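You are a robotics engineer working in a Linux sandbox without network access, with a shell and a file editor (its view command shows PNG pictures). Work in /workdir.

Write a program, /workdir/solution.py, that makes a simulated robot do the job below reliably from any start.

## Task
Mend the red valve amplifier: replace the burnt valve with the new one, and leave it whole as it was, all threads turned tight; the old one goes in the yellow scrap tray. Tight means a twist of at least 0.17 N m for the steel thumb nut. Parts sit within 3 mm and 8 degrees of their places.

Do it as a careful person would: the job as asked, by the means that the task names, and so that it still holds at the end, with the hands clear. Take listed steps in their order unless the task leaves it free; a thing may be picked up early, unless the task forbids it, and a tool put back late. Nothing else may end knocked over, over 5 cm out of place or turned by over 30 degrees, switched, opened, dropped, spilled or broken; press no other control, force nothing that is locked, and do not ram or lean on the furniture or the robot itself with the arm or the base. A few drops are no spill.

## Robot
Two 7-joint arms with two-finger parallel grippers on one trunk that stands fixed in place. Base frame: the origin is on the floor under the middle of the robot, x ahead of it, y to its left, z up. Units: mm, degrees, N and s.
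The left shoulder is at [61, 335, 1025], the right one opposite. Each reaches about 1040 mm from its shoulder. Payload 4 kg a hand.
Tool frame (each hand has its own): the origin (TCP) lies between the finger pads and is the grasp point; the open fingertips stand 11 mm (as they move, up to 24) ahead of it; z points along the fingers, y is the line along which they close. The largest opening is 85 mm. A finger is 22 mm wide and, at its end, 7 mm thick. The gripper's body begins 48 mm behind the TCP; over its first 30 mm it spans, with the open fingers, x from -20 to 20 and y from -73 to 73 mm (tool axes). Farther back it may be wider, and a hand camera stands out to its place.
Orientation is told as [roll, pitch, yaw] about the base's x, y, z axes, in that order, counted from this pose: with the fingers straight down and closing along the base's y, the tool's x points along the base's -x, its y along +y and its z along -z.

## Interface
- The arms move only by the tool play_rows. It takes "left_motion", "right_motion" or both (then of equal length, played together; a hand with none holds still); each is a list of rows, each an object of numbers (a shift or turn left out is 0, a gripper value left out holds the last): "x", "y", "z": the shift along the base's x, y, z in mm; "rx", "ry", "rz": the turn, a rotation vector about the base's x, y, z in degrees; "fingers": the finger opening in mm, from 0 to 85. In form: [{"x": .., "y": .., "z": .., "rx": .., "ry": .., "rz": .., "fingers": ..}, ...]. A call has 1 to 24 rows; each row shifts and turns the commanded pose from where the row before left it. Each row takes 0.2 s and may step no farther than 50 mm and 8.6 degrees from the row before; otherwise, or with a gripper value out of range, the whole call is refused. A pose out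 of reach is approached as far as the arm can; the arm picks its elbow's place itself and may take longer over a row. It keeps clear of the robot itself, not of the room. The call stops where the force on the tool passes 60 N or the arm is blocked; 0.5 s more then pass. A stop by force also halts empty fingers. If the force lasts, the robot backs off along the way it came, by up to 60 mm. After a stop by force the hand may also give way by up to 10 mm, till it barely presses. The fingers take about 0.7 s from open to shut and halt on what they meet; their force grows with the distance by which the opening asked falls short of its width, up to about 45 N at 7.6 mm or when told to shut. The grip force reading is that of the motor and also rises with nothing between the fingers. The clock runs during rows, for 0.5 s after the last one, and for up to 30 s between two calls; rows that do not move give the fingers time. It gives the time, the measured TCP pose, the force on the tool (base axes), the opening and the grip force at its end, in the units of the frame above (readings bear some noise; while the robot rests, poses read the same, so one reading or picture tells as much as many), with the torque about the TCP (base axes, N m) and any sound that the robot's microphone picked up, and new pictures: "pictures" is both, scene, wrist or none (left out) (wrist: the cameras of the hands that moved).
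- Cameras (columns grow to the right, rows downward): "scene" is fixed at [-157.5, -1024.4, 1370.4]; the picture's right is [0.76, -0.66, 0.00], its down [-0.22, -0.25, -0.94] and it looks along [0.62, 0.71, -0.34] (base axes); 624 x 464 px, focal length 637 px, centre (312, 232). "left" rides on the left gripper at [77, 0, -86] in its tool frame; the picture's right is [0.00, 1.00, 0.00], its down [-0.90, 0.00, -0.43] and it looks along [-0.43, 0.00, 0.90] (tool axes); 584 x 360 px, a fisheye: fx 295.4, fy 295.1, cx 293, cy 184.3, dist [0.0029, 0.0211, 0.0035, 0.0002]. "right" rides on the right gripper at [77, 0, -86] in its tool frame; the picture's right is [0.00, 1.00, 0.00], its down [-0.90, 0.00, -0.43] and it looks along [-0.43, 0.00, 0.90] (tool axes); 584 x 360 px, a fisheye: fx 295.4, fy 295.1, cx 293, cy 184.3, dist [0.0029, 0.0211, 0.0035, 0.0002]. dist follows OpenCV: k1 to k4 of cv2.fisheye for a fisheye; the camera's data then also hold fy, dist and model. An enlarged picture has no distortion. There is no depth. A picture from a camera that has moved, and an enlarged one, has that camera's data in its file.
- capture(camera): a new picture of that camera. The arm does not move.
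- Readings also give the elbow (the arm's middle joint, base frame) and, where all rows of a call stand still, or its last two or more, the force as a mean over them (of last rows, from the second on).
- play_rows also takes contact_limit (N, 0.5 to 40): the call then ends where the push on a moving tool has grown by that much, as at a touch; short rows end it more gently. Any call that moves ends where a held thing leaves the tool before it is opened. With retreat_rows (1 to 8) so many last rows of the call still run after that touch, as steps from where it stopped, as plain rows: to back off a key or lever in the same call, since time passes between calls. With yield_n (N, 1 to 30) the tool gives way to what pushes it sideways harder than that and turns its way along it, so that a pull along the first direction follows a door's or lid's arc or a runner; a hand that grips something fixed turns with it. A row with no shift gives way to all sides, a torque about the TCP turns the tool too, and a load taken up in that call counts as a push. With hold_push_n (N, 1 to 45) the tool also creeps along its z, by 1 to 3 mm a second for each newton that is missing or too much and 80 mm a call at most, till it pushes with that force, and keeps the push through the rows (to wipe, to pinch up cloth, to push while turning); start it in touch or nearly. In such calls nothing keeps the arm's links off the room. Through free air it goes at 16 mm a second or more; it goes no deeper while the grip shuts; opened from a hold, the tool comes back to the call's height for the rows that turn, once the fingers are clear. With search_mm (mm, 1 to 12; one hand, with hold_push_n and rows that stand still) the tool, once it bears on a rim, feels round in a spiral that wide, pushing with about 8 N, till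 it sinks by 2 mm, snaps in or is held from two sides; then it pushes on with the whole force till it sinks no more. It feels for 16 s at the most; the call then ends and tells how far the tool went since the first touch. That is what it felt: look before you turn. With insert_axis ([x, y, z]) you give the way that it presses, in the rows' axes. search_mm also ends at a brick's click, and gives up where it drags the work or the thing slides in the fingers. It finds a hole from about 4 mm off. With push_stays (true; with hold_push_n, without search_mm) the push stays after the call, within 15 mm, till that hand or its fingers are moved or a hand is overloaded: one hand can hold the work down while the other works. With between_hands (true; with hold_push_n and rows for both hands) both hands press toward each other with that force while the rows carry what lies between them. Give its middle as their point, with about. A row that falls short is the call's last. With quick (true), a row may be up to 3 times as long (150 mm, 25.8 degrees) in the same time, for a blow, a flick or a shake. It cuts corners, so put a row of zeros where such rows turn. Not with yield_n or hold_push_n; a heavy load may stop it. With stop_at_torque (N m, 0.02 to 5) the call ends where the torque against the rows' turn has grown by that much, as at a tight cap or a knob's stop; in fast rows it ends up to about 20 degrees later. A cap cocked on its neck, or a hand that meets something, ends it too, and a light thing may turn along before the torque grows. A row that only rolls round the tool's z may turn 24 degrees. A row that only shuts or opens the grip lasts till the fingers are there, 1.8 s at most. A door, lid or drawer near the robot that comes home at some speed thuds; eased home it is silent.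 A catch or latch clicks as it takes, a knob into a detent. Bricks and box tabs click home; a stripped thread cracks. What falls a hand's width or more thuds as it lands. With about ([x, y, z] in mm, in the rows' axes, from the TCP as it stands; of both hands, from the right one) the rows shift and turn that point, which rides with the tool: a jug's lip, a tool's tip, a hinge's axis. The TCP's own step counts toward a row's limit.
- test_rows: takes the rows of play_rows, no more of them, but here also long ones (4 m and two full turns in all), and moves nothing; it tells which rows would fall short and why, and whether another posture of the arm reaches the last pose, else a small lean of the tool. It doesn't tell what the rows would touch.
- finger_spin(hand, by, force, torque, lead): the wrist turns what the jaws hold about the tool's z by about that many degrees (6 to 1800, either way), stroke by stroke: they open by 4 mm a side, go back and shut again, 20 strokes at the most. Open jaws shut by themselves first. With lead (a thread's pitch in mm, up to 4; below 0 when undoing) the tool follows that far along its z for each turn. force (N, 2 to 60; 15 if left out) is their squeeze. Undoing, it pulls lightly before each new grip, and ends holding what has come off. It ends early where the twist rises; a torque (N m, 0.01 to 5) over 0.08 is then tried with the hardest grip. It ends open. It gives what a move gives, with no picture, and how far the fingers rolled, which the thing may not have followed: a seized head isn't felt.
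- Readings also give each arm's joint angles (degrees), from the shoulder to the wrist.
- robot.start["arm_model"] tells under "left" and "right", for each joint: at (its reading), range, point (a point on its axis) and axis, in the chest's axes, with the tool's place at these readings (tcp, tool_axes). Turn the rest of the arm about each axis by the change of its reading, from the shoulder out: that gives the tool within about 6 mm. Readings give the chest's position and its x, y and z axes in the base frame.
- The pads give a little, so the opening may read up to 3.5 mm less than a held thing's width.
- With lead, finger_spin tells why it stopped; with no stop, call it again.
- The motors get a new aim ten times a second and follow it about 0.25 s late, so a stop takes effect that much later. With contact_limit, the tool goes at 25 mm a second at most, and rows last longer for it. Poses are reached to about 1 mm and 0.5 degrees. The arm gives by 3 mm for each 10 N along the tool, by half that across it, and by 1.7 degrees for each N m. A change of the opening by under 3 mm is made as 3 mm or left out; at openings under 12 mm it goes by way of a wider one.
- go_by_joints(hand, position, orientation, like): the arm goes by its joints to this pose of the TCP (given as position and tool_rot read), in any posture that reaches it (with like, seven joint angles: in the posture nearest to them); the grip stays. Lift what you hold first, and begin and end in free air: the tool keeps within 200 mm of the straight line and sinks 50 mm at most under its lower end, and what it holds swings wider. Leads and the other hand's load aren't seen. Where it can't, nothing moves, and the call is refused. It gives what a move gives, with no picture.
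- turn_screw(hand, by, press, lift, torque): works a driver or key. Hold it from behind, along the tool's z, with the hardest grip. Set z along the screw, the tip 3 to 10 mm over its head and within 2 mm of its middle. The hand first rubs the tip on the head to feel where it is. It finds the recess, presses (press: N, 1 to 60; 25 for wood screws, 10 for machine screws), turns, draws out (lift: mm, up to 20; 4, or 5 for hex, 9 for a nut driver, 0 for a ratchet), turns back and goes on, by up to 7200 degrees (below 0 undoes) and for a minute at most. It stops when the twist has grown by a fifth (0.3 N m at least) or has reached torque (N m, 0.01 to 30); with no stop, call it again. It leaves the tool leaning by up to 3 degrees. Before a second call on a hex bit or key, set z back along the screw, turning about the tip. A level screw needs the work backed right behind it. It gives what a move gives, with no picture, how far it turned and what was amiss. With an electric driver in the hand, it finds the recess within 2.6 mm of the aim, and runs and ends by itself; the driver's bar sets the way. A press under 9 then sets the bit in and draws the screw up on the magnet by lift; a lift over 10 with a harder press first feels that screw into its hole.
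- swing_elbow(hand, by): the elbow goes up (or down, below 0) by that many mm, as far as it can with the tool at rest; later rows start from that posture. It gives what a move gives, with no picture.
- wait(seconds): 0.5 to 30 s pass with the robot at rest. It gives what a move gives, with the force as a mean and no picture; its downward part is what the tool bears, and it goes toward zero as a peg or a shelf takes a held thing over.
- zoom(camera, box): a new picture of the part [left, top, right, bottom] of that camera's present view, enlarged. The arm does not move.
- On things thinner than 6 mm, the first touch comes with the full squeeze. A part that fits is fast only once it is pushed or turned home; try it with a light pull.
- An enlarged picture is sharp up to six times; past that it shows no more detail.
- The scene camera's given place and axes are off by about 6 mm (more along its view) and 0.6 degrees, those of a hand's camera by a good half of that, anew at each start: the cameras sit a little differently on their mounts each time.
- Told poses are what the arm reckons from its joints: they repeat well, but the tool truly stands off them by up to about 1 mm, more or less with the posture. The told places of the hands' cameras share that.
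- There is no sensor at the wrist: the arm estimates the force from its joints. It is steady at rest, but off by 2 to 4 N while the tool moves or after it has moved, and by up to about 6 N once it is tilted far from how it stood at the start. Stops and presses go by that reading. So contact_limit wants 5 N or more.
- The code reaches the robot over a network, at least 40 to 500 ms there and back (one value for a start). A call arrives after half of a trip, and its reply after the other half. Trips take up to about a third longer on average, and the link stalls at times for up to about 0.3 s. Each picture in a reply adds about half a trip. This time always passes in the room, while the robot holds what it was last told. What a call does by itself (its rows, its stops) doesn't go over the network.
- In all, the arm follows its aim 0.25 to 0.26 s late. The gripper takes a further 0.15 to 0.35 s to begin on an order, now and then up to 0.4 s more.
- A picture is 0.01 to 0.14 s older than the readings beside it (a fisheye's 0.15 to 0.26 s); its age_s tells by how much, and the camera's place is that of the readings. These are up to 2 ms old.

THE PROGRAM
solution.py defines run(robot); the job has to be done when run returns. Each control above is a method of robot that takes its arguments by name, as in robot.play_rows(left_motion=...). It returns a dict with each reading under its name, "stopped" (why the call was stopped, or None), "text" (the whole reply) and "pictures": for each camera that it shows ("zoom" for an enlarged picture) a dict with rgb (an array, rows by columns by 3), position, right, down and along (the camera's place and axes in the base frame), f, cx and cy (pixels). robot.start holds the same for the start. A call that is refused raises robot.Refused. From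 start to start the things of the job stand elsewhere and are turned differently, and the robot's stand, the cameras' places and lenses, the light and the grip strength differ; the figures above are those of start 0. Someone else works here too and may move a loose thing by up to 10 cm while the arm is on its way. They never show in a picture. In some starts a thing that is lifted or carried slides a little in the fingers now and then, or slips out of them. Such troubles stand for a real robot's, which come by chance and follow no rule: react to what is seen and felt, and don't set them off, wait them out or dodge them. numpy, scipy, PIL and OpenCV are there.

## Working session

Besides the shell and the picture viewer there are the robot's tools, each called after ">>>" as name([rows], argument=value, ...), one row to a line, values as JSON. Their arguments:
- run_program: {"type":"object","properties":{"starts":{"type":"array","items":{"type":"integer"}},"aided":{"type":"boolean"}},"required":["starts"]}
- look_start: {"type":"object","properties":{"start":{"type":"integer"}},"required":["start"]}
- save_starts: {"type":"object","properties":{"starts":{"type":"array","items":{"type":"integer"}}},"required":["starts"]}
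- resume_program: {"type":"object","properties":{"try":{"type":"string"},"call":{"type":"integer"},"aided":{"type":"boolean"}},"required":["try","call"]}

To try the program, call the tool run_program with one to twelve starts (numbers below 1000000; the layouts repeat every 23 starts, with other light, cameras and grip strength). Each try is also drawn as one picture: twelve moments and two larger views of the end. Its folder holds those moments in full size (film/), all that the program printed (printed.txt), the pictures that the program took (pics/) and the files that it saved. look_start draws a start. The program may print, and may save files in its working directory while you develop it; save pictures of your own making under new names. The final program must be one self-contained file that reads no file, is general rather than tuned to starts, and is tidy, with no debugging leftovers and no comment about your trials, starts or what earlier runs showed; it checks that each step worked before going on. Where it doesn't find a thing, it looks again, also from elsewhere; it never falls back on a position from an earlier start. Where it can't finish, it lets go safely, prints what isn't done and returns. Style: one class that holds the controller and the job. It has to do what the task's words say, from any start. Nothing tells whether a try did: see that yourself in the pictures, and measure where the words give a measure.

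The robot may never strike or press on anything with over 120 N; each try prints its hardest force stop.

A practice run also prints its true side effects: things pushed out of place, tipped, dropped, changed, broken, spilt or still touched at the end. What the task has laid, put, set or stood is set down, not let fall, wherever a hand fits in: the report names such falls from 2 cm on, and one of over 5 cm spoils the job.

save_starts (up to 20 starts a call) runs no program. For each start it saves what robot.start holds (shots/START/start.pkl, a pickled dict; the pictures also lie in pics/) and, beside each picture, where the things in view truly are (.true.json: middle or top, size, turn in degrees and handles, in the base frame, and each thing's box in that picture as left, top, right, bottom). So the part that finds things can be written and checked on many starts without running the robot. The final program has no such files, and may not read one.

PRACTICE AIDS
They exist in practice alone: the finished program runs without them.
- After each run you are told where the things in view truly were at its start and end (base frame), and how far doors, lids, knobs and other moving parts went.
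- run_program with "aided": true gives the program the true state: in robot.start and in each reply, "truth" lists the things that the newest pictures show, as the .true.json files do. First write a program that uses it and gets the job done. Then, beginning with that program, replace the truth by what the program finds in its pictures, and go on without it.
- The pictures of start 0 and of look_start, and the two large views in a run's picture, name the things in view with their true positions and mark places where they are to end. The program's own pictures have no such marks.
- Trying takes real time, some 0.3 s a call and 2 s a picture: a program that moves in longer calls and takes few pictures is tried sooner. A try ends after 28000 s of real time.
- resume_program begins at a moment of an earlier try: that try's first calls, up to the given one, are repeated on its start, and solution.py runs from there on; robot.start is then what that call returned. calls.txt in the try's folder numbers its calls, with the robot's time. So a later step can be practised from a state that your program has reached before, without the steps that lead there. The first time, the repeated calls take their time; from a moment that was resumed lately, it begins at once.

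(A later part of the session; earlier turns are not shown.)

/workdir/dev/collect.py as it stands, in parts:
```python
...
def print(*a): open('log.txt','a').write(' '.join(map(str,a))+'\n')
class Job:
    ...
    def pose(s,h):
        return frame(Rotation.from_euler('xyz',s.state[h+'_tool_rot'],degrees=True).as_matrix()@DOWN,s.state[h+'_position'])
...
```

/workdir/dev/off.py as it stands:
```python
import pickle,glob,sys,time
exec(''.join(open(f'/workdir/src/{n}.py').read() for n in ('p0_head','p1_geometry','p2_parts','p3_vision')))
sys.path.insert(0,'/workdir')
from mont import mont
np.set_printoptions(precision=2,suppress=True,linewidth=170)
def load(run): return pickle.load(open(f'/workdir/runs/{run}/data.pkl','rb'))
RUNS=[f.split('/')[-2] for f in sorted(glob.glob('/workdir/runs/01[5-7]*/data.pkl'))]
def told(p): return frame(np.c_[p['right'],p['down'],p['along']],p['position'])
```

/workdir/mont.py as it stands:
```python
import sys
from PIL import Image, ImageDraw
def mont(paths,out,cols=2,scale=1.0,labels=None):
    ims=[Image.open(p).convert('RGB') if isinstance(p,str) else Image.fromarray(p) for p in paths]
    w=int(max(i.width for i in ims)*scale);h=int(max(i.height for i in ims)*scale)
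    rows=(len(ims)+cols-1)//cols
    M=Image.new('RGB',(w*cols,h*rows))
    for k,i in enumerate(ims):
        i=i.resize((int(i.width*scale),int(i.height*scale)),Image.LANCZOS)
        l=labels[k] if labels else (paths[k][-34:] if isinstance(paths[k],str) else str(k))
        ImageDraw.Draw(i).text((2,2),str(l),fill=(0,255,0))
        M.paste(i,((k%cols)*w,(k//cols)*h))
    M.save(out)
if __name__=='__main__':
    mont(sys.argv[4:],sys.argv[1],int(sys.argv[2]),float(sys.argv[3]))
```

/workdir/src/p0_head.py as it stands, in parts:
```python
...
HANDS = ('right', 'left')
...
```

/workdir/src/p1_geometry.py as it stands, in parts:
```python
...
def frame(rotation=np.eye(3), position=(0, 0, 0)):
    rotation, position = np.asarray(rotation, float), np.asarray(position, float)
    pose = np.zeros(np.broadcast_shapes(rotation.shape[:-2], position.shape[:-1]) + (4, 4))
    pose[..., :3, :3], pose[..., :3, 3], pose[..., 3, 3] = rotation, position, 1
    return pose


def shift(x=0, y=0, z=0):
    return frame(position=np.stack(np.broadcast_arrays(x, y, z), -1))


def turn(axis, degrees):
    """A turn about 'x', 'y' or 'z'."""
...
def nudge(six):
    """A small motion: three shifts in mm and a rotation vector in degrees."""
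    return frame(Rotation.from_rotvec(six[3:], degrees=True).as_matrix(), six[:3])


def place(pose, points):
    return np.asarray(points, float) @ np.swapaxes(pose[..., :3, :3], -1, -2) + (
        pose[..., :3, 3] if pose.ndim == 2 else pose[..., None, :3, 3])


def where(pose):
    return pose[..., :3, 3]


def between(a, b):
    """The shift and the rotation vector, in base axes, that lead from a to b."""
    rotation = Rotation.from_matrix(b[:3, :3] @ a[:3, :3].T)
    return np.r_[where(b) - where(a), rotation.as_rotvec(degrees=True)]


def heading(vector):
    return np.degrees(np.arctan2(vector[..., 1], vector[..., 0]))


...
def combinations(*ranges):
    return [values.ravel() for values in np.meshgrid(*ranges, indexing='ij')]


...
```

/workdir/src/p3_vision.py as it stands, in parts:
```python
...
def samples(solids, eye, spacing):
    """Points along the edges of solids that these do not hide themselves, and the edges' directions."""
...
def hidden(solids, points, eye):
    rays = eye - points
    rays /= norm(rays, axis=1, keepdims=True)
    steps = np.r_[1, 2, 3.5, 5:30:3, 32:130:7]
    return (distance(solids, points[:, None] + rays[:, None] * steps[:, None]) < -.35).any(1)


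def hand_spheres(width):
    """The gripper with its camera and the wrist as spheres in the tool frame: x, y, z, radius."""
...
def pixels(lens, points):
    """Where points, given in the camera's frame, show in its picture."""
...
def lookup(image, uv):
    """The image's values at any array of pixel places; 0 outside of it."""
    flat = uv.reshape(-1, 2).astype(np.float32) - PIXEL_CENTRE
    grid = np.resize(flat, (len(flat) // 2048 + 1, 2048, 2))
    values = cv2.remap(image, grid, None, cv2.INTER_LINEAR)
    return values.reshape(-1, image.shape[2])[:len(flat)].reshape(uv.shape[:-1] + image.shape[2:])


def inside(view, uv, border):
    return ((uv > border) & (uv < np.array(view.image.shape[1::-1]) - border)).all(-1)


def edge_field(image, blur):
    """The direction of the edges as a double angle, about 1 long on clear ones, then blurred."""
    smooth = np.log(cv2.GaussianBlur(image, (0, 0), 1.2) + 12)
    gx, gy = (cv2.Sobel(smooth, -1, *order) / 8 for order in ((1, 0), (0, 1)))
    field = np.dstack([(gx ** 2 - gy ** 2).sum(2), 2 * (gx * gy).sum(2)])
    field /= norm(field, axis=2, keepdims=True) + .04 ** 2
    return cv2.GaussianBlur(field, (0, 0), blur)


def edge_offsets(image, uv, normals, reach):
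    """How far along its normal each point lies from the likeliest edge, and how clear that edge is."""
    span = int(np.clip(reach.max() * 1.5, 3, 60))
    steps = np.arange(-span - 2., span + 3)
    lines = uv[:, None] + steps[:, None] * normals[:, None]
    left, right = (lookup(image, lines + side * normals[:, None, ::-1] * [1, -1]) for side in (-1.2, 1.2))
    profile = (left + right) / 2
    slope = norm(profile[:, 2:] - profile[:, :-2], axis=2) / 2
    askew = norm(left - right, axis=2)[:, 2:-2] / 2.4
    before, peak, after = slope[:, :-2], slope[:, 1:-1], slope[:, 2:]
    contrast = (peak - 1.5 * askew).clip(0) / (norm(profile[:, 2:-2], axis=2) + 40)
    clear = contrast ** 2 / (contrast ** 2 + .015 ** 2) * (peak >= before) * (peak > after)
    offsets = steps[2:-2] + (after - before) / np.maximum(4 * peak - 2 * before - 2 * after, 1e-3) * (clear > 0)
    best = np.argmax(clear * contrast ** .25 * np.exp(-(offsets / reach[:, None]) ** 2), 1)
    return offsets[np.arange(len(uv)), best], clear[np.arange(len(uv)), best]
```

View /tmp/m.png

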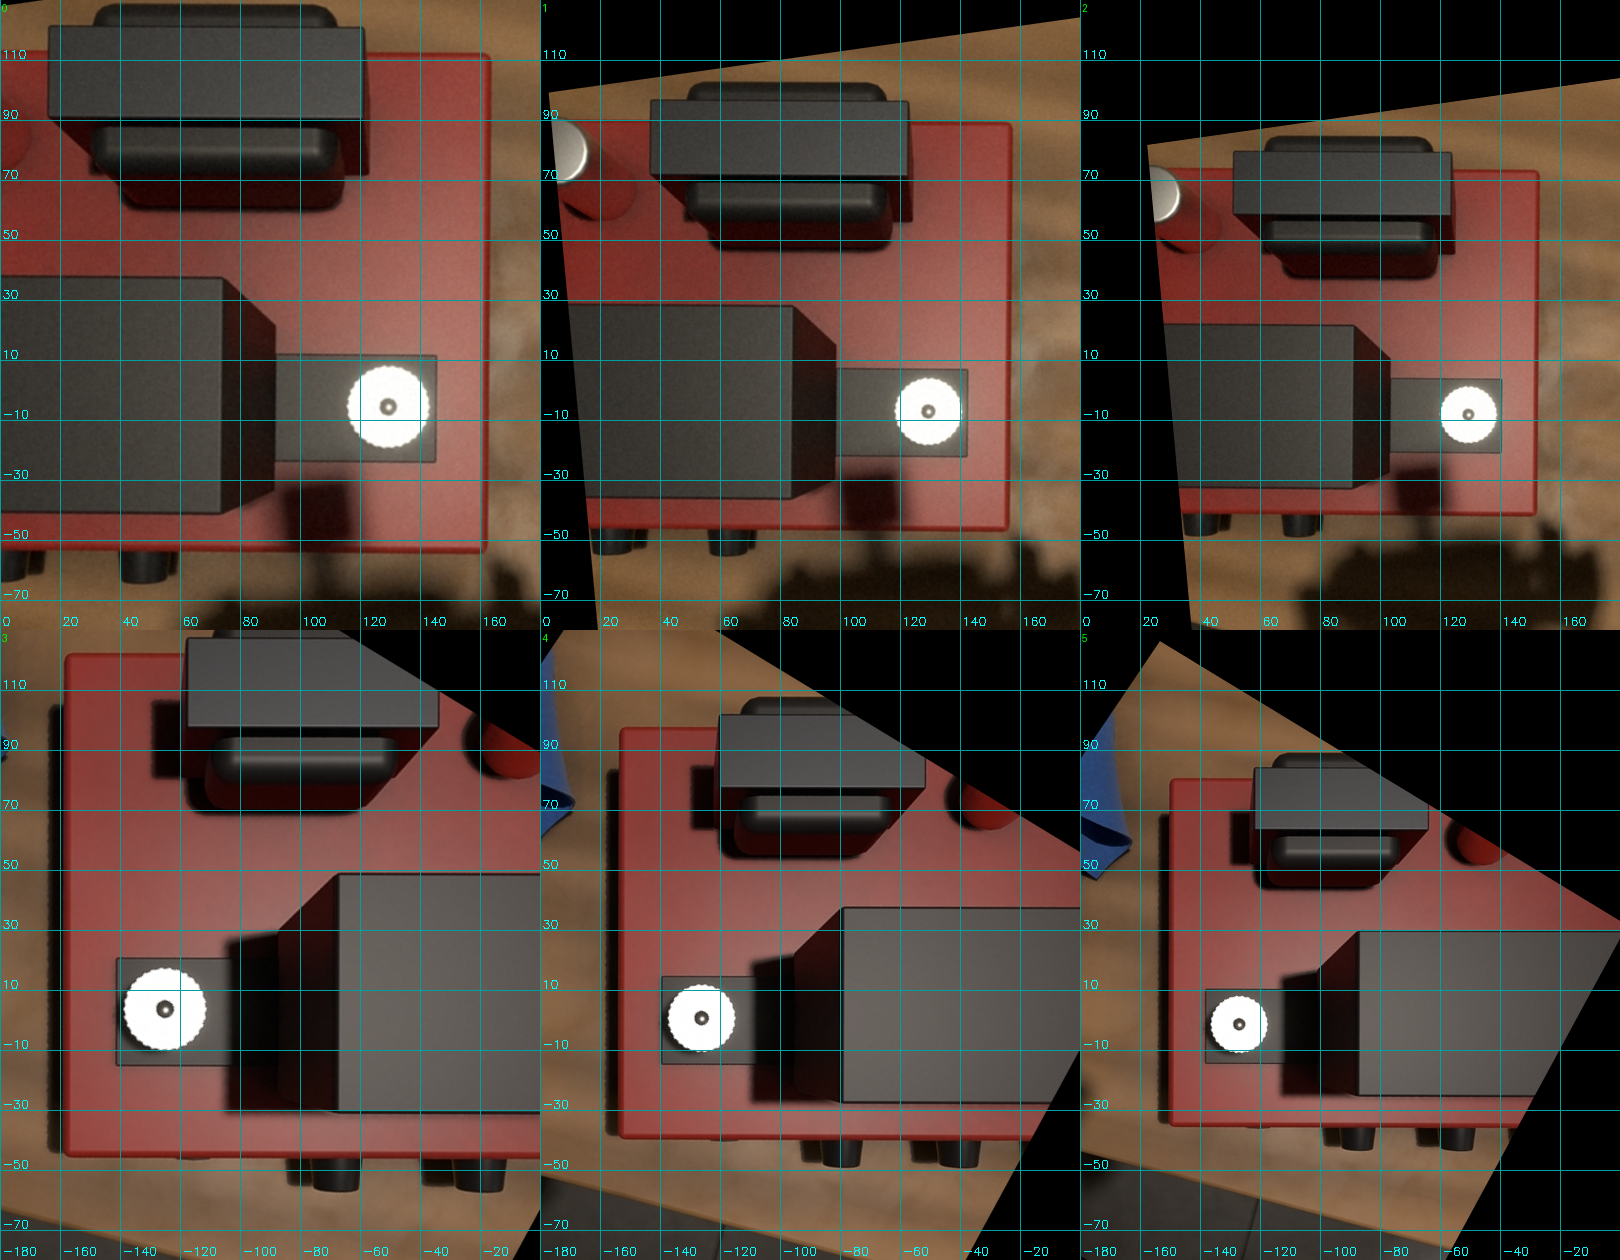

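```bash
cd /workdir && cat > src/p2_parts.py <<'E'

# The parts, each built of upright solids in its own frame. A solid has a middle, half widths, a
# rounding of its corners and of its top, and shows the edges of its top, foot and sides: 'tfs'.
Solid = namedtuple('Solid', 'x y a b foot top shows corner dome', defaults=('', 0, 0))


def cylinder(x, y, radius, foot, top, shows='', dome=0):
    return Solid(x, y, radius, radius, foot, top, shows, radius, dome)


CHASSIS_HEIGHT, FLANGE, STUD_X, SOCKET_X = 46, 3, 126, 46
AMPLIFIER = [Solid(0, 36, 160, 84, -CHASSIS_HEIGHT, 0, 't'),
             Solid(78, 89, 43, 12.5, 0, 52, 't'), Solid(78, 89, 33, 24, 0, 46),
             Solid(-88, 89, 35, 12.5, 0, 52, 't'), Solid(-88, 89, 26, 24, 0, 46),
             cylinder(0, 85, 11, 0, 52, 't'), Solid(-10, -54, 95, 9, -36, -10)]
GUARD = [Solid(0, 0, 89, 28, 0, 88, 'ts'), Solid(0, 0, 142, 18, 0, FLANGE, 't')]
NUT = [cylinder(0, 0, 12.4, 0, 16, 't')]
PIXEL_CENTRE = 0.5
MOUNT_DOUBT = (4, 4, 4, .4, .4, .4)
E
cat >> src/p3_vision.py <<'E'


def as_view(picture, camera, spheres):
    """A picture made ready for measuring, with a mask of what the robot's own spheres leave free."""
    told = frame(np.c_[picture['right'], picture['down'], picture['along']], picture['position'])
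    free = np.ones(picture['rgb'].shape[:2] + (1,), np.float32)
    centres = place(inv(told), spheres[:, :3])
    for centre, radius in zip(centres, spheres[:, 3] + 3):
        if centre[2] > radius + 15:
            toward = Rotation.align_vectors([centre], [[0, 0, 1]])[0]
            rim = centre + toward.apply(turn('z', np.arange(0, 360, 30))[:, :3, 0]) * radius
            cv2.fillConvexPoly(free, pixels(picture, rim).clip(-5000, 5000).astype(np.int32), 0)
    return SimpleNamespace(camera=camera, lens=picture, told=told, pose=told, free=free,
                           image=picture['rgb'].astype(np.float32))


def image_of(view, points):
    return pixels(view.lens, place(inv(view.pose), points))


def sight(view, things, others, spacing):
    """The edge points of things that a view shows, and the edges' directions, in the base frame."""
    eye, found = where(view.pose), []
    for thing in things:
        points, directions = samples(thing.solids, place(inv(thing.pose), eye), spacing)
        points, directions = place(thing.pose, points), directions @ thing.pose[:3, :3].T
        uv = image_of(view, points)
        shown = inside(view, uv, 8) & (lookup(view.free, uv)[:, 0] > .9)
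        for other in things + others:
            if other is not thing and shown.any():
                local = inv(other.pose)
                shown[shown] = ~hidden(other.solids, place(local, points[shown]), place(local, eye))
        found.append(np.hstack([points, directions])[shown])
    return np.hsplit(np.concatenate(found), 2)


def normals_in_picture(tangents):
    return tangents[..., ::-1] * [1, -1] / (norm(tangents, axis=-1, keepdims=True) + 1e-9)


def align(sights, about, doubt, reaches, cameras=()):
    """Lay seen edge points onto the edges in their pictures.

    The points move together, about a frame and by about the doubt of each of its six freedoms; the
    named cameras move on their mounts. Gives the points' motion, the cameras' motions, and the
    share of the points that then lie on an edge."""
    doubts = np.concatenate([doubt] + [MOUNT_DOUBT] * len(cameras))
    guess = np.zeros(len(doubts))

    def motions(values):
        first, *rest = map(nudge, (values * doubts).reshape(-1, 6))
        return about @ first @ inv(about), dict(zip(cameras, rest))

    def project(motion, view, points):
        eye = view.pose @ motion[1].get(view.camera, frame())
        return pixels(view.lens, place(inv(eye) @ motion[0], points))

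    for reach in reaches:
        now, probes = motions(guess), [motions(guess + .01 * unit) for unit in np.eye(len(guess))]
        table = []
        for view, points, directions in sights:
            uv = project(now, view, points)
            normals = normals_in_picture(project(now, view, points + directions) - uv)
            window = np.maximum(reach * view.lens['f'] / norm(points - where(view.pose), axis=1), 1.5)
            offsets, clear = edge_offsets(view.image, uv, normals, window)
            slopes = [((project(probe, view, points) - uv) * normals).sum(1) / .01 for probe in probes]
            table.append(np.c_[np.c_[np.transpose(slopes), offsets] / window[:, None], clear])
        table = np.concatenate(table)
        slopes, offsets, clear = table[:, :-2], table[:, -2], table[:, -1]
        step = np.zeros(len(guess))
        for width in 1, .7, .5, .35, .25:
            weights = clear / (1 + ((offsets - slopes @ step) / width) ** 2) ** 2
            step = np.linalg.solve(slopes.T * weights @ slopes + np.eye(len(guess)), slopes.T * weights @ offsets - guess)
        guess += step
    return *motions(guess), np.mean(clear * (abs(offsets - slopes @ step) < .7))
E
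cat >> dev/off.py <<'E'
NS=SimpleNamespace
def mkview(v):
    sp=hand_spheres(v['width']); sp=np.c_[place(v['tool'],sp[:,:3]),sp[:,3]]
    w=as_view(v['pic'],v['hand'],sp); w.tag=v['tag']; return w
def draw(view,things,others=(),k=1,gamma=.7):
    im=(255*(view.image/255)**gamma*(.6+.4*view.free)).astype('u1'); im=cv2.resize(im,None,fx=k,fy=k,interpolation=cv2.INTER_CUBIC)
    p,_=sight(view,list(things),list(others),2.5)
    for u in (image_of(view,p)-PIXEL_CENTRE+.5)*k-.5: cv2.circle(im,tuple((u*16).round().astype(int)),10,(0,255,0),-1,cv2.LINE_AA,4)
    return im
def true_amp(d):
    T=[t for v in [d['start']]+d['views'] for t in v['truth']]
    g=[t for t in T if t['name']=='black valve guard'][0]
    N=np.unique([t['centre'][:2] for t in T if t['name']=='steel thumb nut'],axis=0)
    A=shift(*g['centre'][:2],796)@turn('z',g['yaw'])
    if len(N)==2:
        N=N[np.argsort(place(inv(A),np.c_[N,[0,0]])[:,0])]
        A=shift(*(N.sum(0)+g['centre'][:2])/3,796)@turn('z',heading(N[1]-N[0]))
    return A
def assembly(A):
    return [NS(solids=AMPLIFIER,pose=A),NS(solids=GUARD,pose=A)]+[NS(solids=NUT,pose=A@shift(x,0,FLANGE)) for x in(-STUD_X,STUD_X)]
def calibrate(A,views,reaches=((10,8,6,5,4,3),(3,2,1.5,1,1))):
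    for rs in reaches:
        S=[(v,*sight(v,assembly(A),[],3)) for v in views]
        M,C,sup=align(S,A,(10,10,3,0,0,3),rs,sorted({v.camera for v in views}))
        A=M@A
        for v in views: v.pose=v.pose@C[v.camera]
    return A,sup
E
python - <<'E'
exec(open('/workdir/dev/off.py').read())
for r in RUNS:
    d=load(r); A0=true_amp(d)
    for h in HANDS:
        t=time.time()
        V=[mkview(v) for v in d['views'] if v['hand']==h and v['tag'][:3]=='cal' and v['tag'][-1]=='z']
        A,sup=calibrate(A0@nudge(np.array([3,-3,0,0,0,1])),V)
        print(r,h,round(sup,2),between(A0,A),between(frame(),inv(V[0].told)@V[0].pose),round(time.time()-t,1))
mont([draw(v,assembly(A)) for v in V],'/tmp/m.png',3,1)
E
```

```text
015_start1 right 0.75 [-0.81  1.06 -0.24  0.    0.    0.44] [ 4.07 -1.91 -1.62 -0.56 -0.58 -0.16] 0.2
015_start1 left 0.68 [-1.21 -0.62 -0.42  0.    0.    0.25] [-0.92  0.54 -0.63  0.24  0.48 -0.34] 0.2
015_start23 right 0.74 [-2.76 -0.61 -0.24  0.    0.    0.24] [ 0.73 -0.19 -0.64  0.16 -0.53 -0.05] 0.2
015_start23 left 0.7 [ 0.22  0.2  -1.27  0.    0.    0.23] [ 0.32 -0.98 -2.8  -0.07  0.47  0.03] 0.2
016_start12 right 0.71 [ 2.21  2.14 -0.97  0.    0.   -0.14] [ 1.77 -2.74 -3.41 -0.43 -0.09  0.14] 0.2
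016_start12 left 0.73 [-1.62  0.33  1.17  0.    0.    0.08] [-1.23 -0.45  1.86 -0.01  0.55 -0.15] 0.2
016_start13 right 0.71 [-2.3   1.78  0.91  0.    0.    0.25] [ 3.45 -1.7   0.63 -0.25 -0.05 -0.18] 0.2
016_start13 left 0.67 [-0.57 -0.71  0.63  0.    0.    0.34] [-4.09  2.9   2.53  0.52  0.26  0.22] 0.2
016_start4 right 0.7 [ 0.2   0.42  1.36  0.    0.   -0.24] [-0.97 -4.95 -0.01  0.12 -0.16  0.01] 0.2
016_start4 left 0.74 [-0.38 -1.52 -0.11  0.    0.    0.35] [ 1.67  2.88  1.26  0.11  0.17 -0.25] 0.2
016_start5 right 0.72 [-1.61  1.15  1.72  0.    0.    0.15] [-0.57 -3.    1.6  -0.21 -0.18  0.1 ] 0.2
016_start5 left 0.66 [ 0.21 -0.71 -0.14  0.    0.    0.18] [-0.02  0.06 -0.61  0.11  0.31 -0.31] 0.2
016_start6 right 0.72 [-0.62  0.94  1.57  0.    0.    0.09] [ 2.71  0.85  2.78 -0.31  0.32  0.06] 0.2
016_start6 left 0.7 [ 0.04 -0.98 -2.25  0.    0.   -0.09] [ 2.06  0.52 -3.62  0.05  0.02 -0.21] 0.2
016_start7 right 0.72 [-2.18  0.24  1.58  0.    0.    0.62] [-1.94 -1.75  2.3   0.17  0.02  0.19] 0.2
016_start7 left 0.69 [-1.52  0.03  0.5   0.    0.    0.26] [-3.03 -0.13  1.07  0.15  0.16  0.03] 0.2
016_start9 right 0.73 [-1.45  1.4   0.98  0.    0.    0.4 ] [ 2.82 -4.76 -0.62  0.07 -0.32 -0.25] 0.2
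016_start9 left 0.74 [-1.63 -1.26  0.86  0.    0.    0.16] [-1.9   5.38  3.95  0.21  0.07  0.01] 0.2
```

View /tmp/m.png

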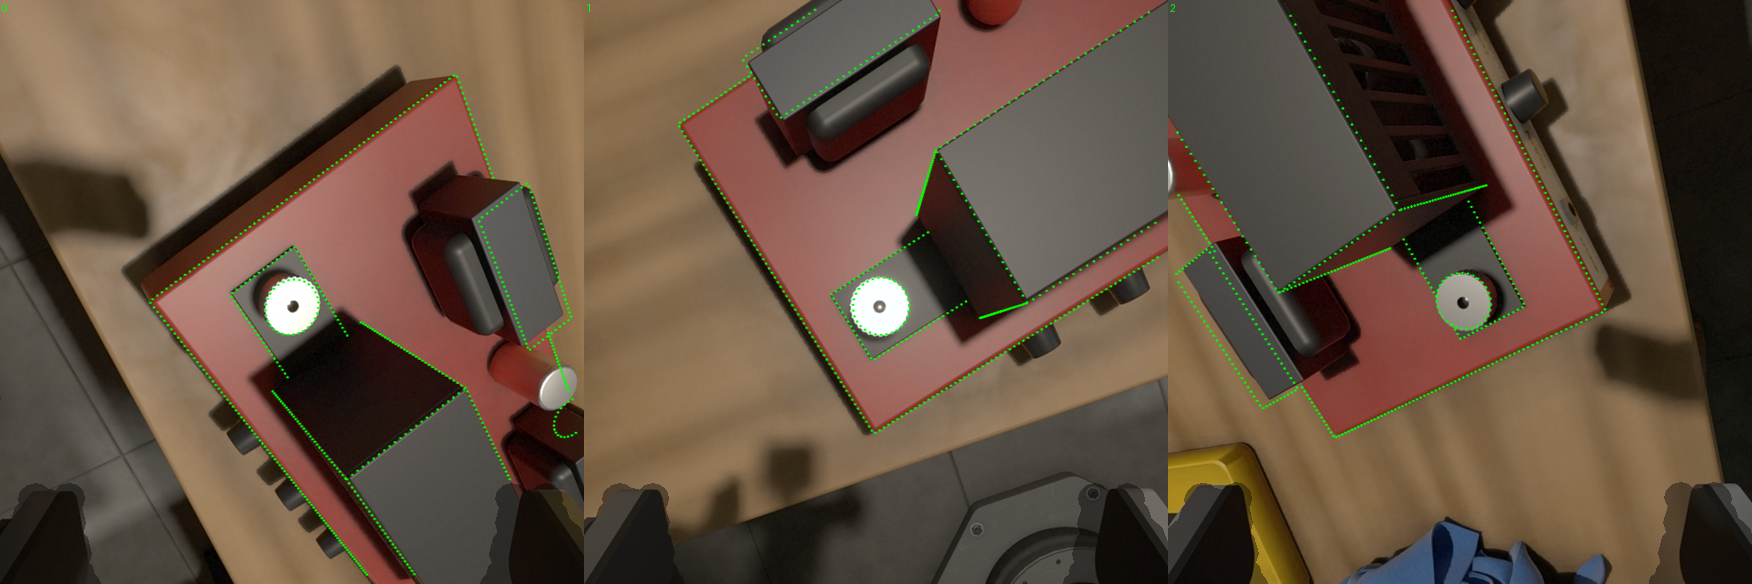

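```bash
cd /workdir && cat >> dev/off.py <<'E'
def fit_solid(items,get,put,reaches,free='xyabt'):
    """items: (view, pose, things). get()/put(solid) access the solid being fitted."""
    for reach in reaches:
        s=get(); Js=[];os_=[];cs=[]
        for v,P,things in items:
            p,dr=sight(v,[NS(solids=[s],pose=P)],things(),1.5)
            if len(p)<3: continue
            uv=image_of(v,p); n=normals_in_picture(image_of(v,p+dr)-uv); sc=v.lens['f']/norm(p-where(v.pose),axis=1)
            o,c=edge_offsets(v.image,uv,n,np.maximum(reach*sc,1.5))
            l=place(inv(P),p); Z=0*l[:,0]; u=(l[:,0]-s.x)/s.a; w=(l[:,1]-s.y)/s.b; t=((l[:,2]-s.foot)/(s.top-s.dome-s.foot)).clip(0,1)
            D={'x':[Z+1,Z,Z],'y':[Z,Z+1,Z],'a':[u,Z,Z],'b':[Z,w,Z],'r':[u,w,Z],'t':[Z,Z,t],'f':[Z,Z,1-t]}
            Js.append(np.array([((image_of(v,place(P,l+.1*np.array(D[k]).T))-uv)*n).sum(1)/.1/sc for k in free]).T); os_.append(o/sc); cs.append(c)
        J,o,c=map(np.concatenate,(Js,os_,cs)); x=np.zeros(len(free))
        for w in (1,.7,.5,.4,.3):
            W=c/(1+((o-J@x)/(w*reach))**2)**2; x=np.linalg.solve(J.T*W@J+np.eye(len(x)),J.T*W@o)
        x=dict(zip(free,x)); g=lambda k:float(x.get(k,0))
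        put(s._replace(x=s.x+g('x'),y=s.y+g('y'),a=s.a+g('a')+g('r'),b=s.b+g('b')+g('r'),corner=s.corner+g('r'),top=s.top+g('t'),foot=s.foot+g('f'),dome=s.dome+g('r') if s.dome else 0))
    return np.round(get()[:6],2),round(float(np.mean(c*(abs(o)<.7))),2),len(o)
E
python - <<'E'
exec(open('/workdir/dev/off.py').read())
AMPLIFIER[3]=Solid(-88, 89, 35, 12.5, 0, 44, 't'); AMPLIFIER[4]=AMPLIFIER[4]._replace(top=38); AMPLIFIER[5]=cylinder(-8,89,11,0,50,'t'); AMPLIFIER[0]=AMPLIFIER[0]._replace(top=-.5)
G=[]
for r in RUNS:
    d=load(r); A0=true_amp(d)
    for h in HANDS:
        for v in d['views']:
          if v['hand']==h and v['tag'][:3]=='cal' and v['tag'][-1]=='z' or v['tag']=='amp' and h=='right': G.append([mkview(v),A0])
for it in range(4):
    for g in G:
        v=g[0]; v.pose=v.told
        g[1],_=calibrate(g[1],[v])
    rs=(8,6,4,3,2,1.5) if it<2 else (1.5,1,1)
    for L,i,free in ((AMPLIFIER,0,'yabt'),(AMPLIFIER,1,'xyabt'),(AMPLIFIER,3,'xyabt'),(AMPLIFIER,5,'xyrt'),(GUARD,0,'abt'),(GUARD,1,'ab'),(NUT,0,'rt')):
        items=[(v,A@(shift(126 if v.camera=='right' else -126,0,3) if L is NUT else frame()),lambda A=A:assembly(A)) for v,A in G]
        r=fit_solid(items,lambda:L[i],lambda s:L.__setitem__(i,s),rs if L is AMPLIFIER and i else (1.5,1),free)
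        if it in(1,3): print(it,i,*r)
mont([draw(v,assembly(A)) for v,A in G[-6:]],'/tmp/m.png',3,1)
E
```

```text
1 0 [  0.    35.46 160.    83.5  -46.    -0.64] 0.87 19123
1 1 [76.18 91.71 43.11 13.62  0.   50.3 ] 0.72 4949
1 3 [-85.97  90.48  35.2   12.36   0.    42.8 ] 0.82 4369
1 5 [-3.72 84.17 11.13 11.13  0.   53.88] 0.47 1005
1 0 [ 0.    0.   88.95 27.82  0.   87.73] 0.8 16214
1 1 [  0.     0.   142.64  17.92   0.     3.  ] 0.72 5916
1 0 [ 0.    0.   12.58 12.58  0.   15.93] 0.69 3339
3 0 [  0.    35.5  159.99  83.61 -46.    -0.85] 0.88 19216
3 1 [76.2  91.75 42.99 13.71  0.   50.54] 0.73 4946
3 3 [-85.99  90.37  35.11  12.29   0.    43.01] 0.86 4344
3 5 [-3.74 83.96 11.1  11.1   0.   54.06] 0.47 994
3 0 [ 0.    0.   88.9  27.77  0.   87.55] 0.8 16249
3 1 [  0.     0.   142.61  17.94   0.     3.  ] 0.72 5920
3 0 [ 0.    0.   12.62 12.62  0.   15.76] 0.68 3339
```

View /tmp/m.png

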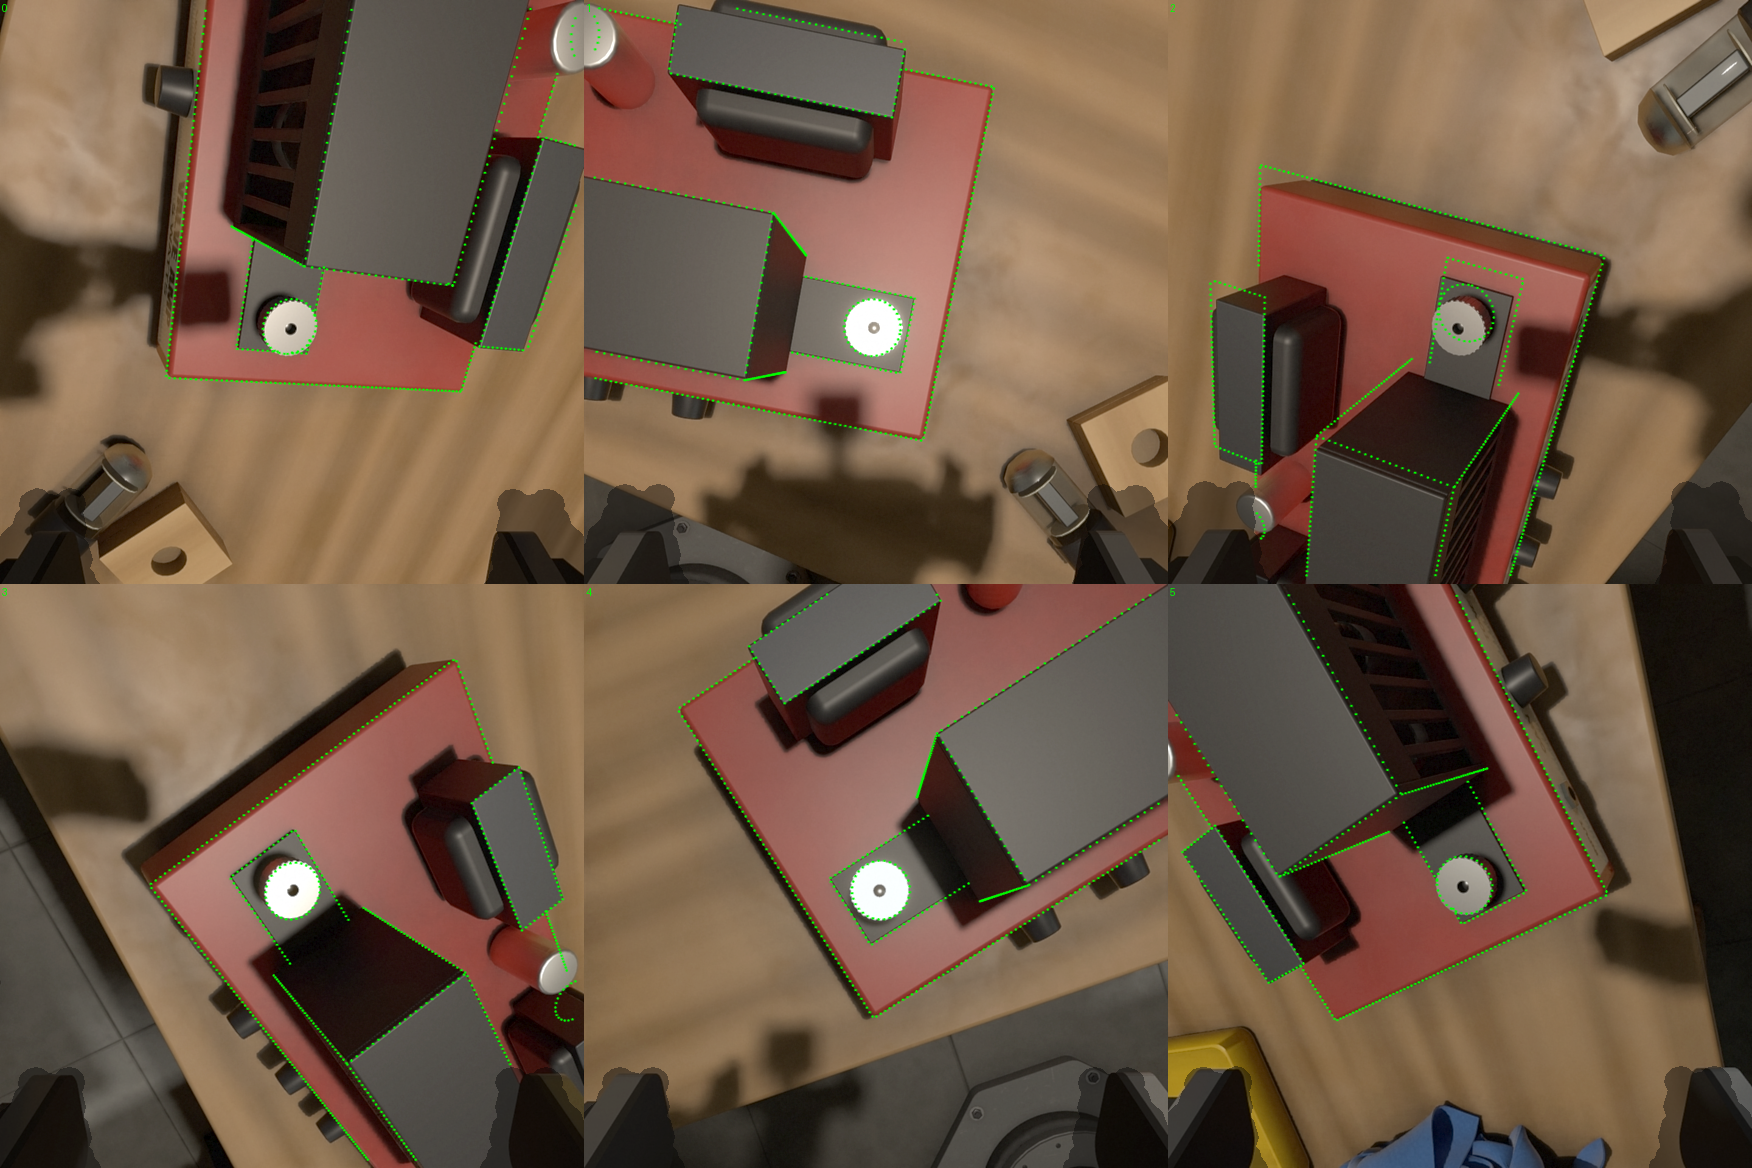

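```bash
cd /workdir && python - <<'E'
s=open('src/p3_vision.py').read()
s=s[:s.index('def align(')]+'''def agreement(view, uv, normals, blur):
    """How well the picture's edges run across the normals, for each row of pixel places."""
    if blur not in view.fields:
        view.fields[blur] = cv2.GaussianBlur(edge_field(view.image) * view.free, (0, 0), blur)
    x, y = normals.T
    return lookup(view.fields[blur], uv).reshape(len(uv), -1) @ np.c_[x * x - y * y, 2 * x * y].ravel()


def align(sights, about, doubt, search, cameras=()):
    """Lay edge points onto the edges in their pictures, from up to search mm off.

    The points move together, about a frame and by about the doubt of each of its six freedoms; each
    view may move a little and the named cameras move on their mounts. Gives the points' motion, the
    cameras' motions, and for each view the share of its points that then lie on an edge."""
    doubts = np.array([doubt] + [POSE_DOUBT] * len(sights) + [MOUNT_DOUBT] * len(cameras), float)
    guess = np.zeros(doubts.shape)

    def project(view, points, values):
        return pixels(view.lens, place(inv(view.pose @ nudge(values[6:])) @ about @ nudge(values[:6]) @ inv(about), points))

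    for stage, reach in enumerate([search, 3, 3, 2, 1.5, 1, 1]):
        table = []
        for number, (view, points, directions) in enumerate(sights):
            shares = np.zeros((2, len(doubts)))
            shares[0, 0] = shares[1, 1 + number] = 1
            shares[1, 1 + len(sights):] = [camera == view.camera for camera in cameras]
            values = (shares @ (guess * doubts)).ravel()
            uv = project(view, points, values)
            normals = normals_in_picture(project(view, points + directions, values) - uv)
            scale = view.lens['f'] / norm(where(about) - where(view.pose))
            window = max(scale * (reach if stage else 3), 1.5)
            if stage:
                offsets, clear = edge_offsets(view.image, uv, normals, window)
            else:
                blur = max(1, round(scale))
                shifts = np.transpose(combinations(*[np.arange(-reach * scale, reach * scale, blur)] * 2))
                best = np.argmax(agreement(view, uv + shifts[:, None], normals, blur))
                offsets, clear = normals @ shifts[best], np.ones(len(uv))
            slopes = [((project(view, points, values + .01 * unit) - uv) * normals).sum(1) / .01 for unit in np.eye(12)]
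            slopes = np.einsum('kin,kp,pi->npi', np.reshape(slopes, (2, 6, -1)), shares, doubts)
            table.append(np.c_[slopes.reshape(len(uv), -1) / window, offsets / window, clear, 0 * clear + number])
        table = np.concatenate(table)
        slopes, (offsets, clear, number) = table[:, :-3], table[:, -3:].T
        step = np.zeros(guess.size)
        for width in (1, .7, .5, .35, .25) if stage else (10,):
            weighted = slopes.T * clear / (1 + ((offsets - slopes @ step) / width) ** 2) ** 2
            step = np.linalg.solve(weighted @ slopes + np.eye(guess.size), weighted @ offsets - guess.ravel())
        guess += step.reshape(-1, 6)
    motions = list(map(nudge, guess * doubts))
    hits = clear * (abs(offsets - slopes @ step) < .7)
    support = [hits[number == k].mean() for k in range(len(sights))]
    return about @ motions[0] @ inv(about), dict(zip(cameras, motions[1 + len(sights):])), np.array(support)
'''
s=s.replace('''def edge_field(image, blur):
    """The direction of the edges as a double angle, about 1 long on clear ones, then blurred."""''','''def edge_field(image):
    """The direction of the edges as a double angle, about 1 long on clear ones."""''').replace('''    field /= norm(field, axis=2, keepdims=True) + .04 ** 2
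    return cv2.GaussianBlur(field, (0, 0), blur)''','''    return field / (norm(field, axis=2, keepdims=True) + .04 ** 2)''')
s=s.replace("free=free,\n","free=free, fields={},\n").replace("reach.max() * 1.5","reach * 1.5").replace("reach[:, None]","reach")
open('src/p3_vision.py','w').write(s)
s=open('dev/off.py').read()
s=s.replace("reaches=((10,8,6,5,4,3),(3,2,1.5,1,1))","reaches=(14,2),dz=1").replace("(10,10,3,0,0,3)","(10,10,dz,0,0,3)").replace("np.maximum(reach*sc,1.5)","max(reach*sc.mean(),1.5)").replace("        for v in views: v.pose=v.pose@C[v.camera]\n","        if rs==reaches[-1] or len(views)==1:\n            for v in views: v.pose=v.pose@C[v.camera]\n").replace("        A=M@A\n","        A=M@A\n").replace("reaches=(14,2)","reaches=(14,)")
open('dev/off.py','w').write(s)
s=open('src/p2_parts.py').read()
s=s.replace("Solid(0, 36, 160, 84, -CHASSIS_HEIGHT, 0, 't')","Solid(0, 35.5, 160, 83.6, -CHASSIS_HEIGHT, -.7, 't')").replace("Solid(78, 89, 43, 12.5, 0, 52, 't'), Solid(78, 89, 33, 24, 0, 46)","Solid(76, 90.3, 43, 12.3, 0, 51, 't'), Solid(76, 90, 33, 23, 0, 44)").replace("Solid(-88, 89, 35, 12.5, 0, 52, 't'), Solid(-88, 89, 26, 24, 0, 46)","Solid(-86, 90.3, 35, 12.3, 0, 43, 't'), Solid(-86, 90, 27, 23, 0, 37)").replace("cylinder(0, 85, 11, 0, 52, 't')","cylinder(-14, 90, 11, 0, 50, 't')").replace("142, 18","142.5, 18").replace("12.4","12.6")+"POSE_DOUBT = (.5, .5, .5, .1, .1, .1)\n"
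open('src/p2_parts.py','w').write(s)
E
cat > /tmp/dims.py <<'E'
exec(open('/workdir/dev/off.py').read())
PD=POSE_DOUBT; POSE_DOUBT=[.01]*6; MOUNT_DOUBT=(6,6,6,1,1,1)
G=[]
for r in RUNS:
    d=load(r); A0=true_amp(d)
    for h in HANDS:
        for v in d['views']:
          if v['hand']==h and v['tag'][:3]=='cal' and v['tag'][-1]=='z' or v['tag']=='amp' and h=='right': G.append([mkview(v),A0])
for it in range(4):
    S=[]
    for g in G:
        v=g[0]
        g[1],s=calibrate(g[1],[v],(14 if it==0 else 1,)); S+=list(s)
    print(np.sort(S)[[0,1,2,5,30,-1]])
    for L,i,free in ((AMPLIFIER,0,'yabt'),(AMPLIFIER,1,'xyabt'),(AMPLIFIER,3,'xyabt'),(AMPLIFIER,5,'xyrt'),(GUARD,0,'abt'),(GUARD,1,'ab'),(NUT,0,'rt')):
        items=[(v,A@(shift(126 if v.camera=='right' else -126,0,3) if L is NUT else frame()),lambda A=A:assembly(A)) for v,A in G]
        r=fit_solid(items,lambda:L[i],lambda s:L.__setitem__(i,s),(6,4,3,2,1.5) if i==5 and it<2 else (1.5,1),free)
        if it in(3,): print(it,i,*r)
mont([draw(v,assembly(A)) for v,A in G[-6:]],'/tmp/m.png',3,.8)
E
python /tmp/dims.py
```

```text
[0.66 0.67 0.67 0.71 0.8  0.88]
[0.65 0.7  0.71 0.74 0.81 0.92]
[0.63 0.7  0.72 0.75 0.82 0.92]
[0.7  0.72 0.73 0.75 0.82 0.92]
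3 0 [  0.    35.54 160.01  83.74 -46.    -0.89] 0.88 19259
3 1 [76.31 90.23 43.   12.33  0.   51.27] 0.87 4947
3 3 [-85.95  90.51  35.15  12.31   0.    42.99] 0.84 4374
3 5 [-15.86  86.63  11.49  11.49   0.    44.71] 0.36 1253
3 0 [ 0.    0.   88.81 27.83  0.   87.65] 0.82 16263
3 1 [  0.     0.   142.47  17.99   0.     3.  ] 0.71 5931
3 0 [ 0.    0.   12.7  12.7   0.   15.44] 0.69 3339
```

View /tmp/m.png

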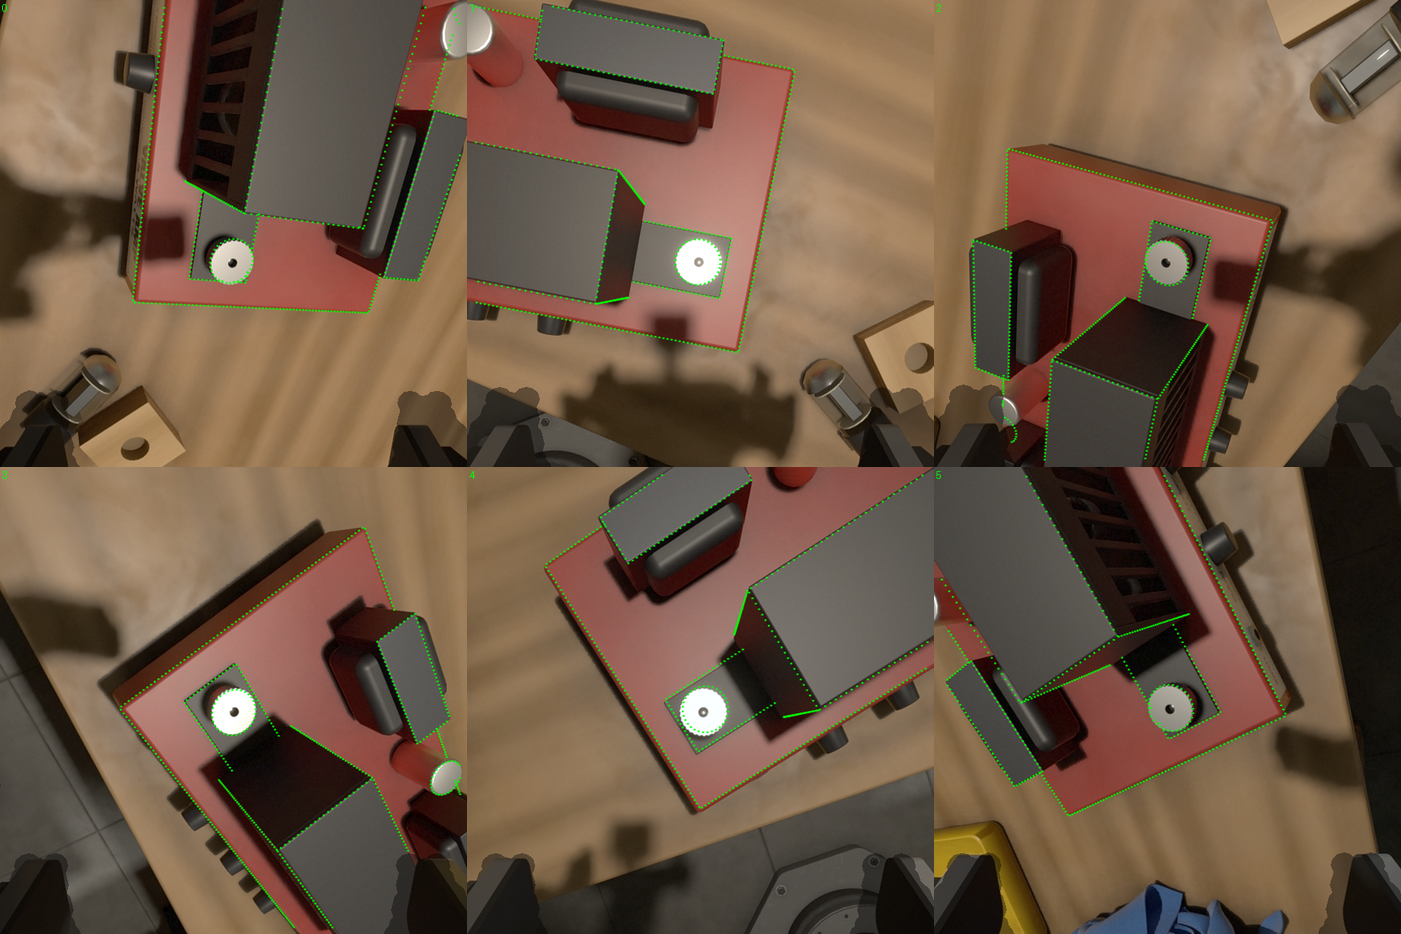

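```bash
cd /workdir && cat >> /tmp/dims.py <<'E'
print(np.round(S[-6:],2))
mont([draw(v,assembly(A),k=2)[300:1168,100:1000] for v,A in G[-2:]],'/tmp/m.png',2,1)
E
python /tmp/dims.py | tail -1
```

```text
[0.82 0.9  0.87 0.9  0.74 0.81]
```

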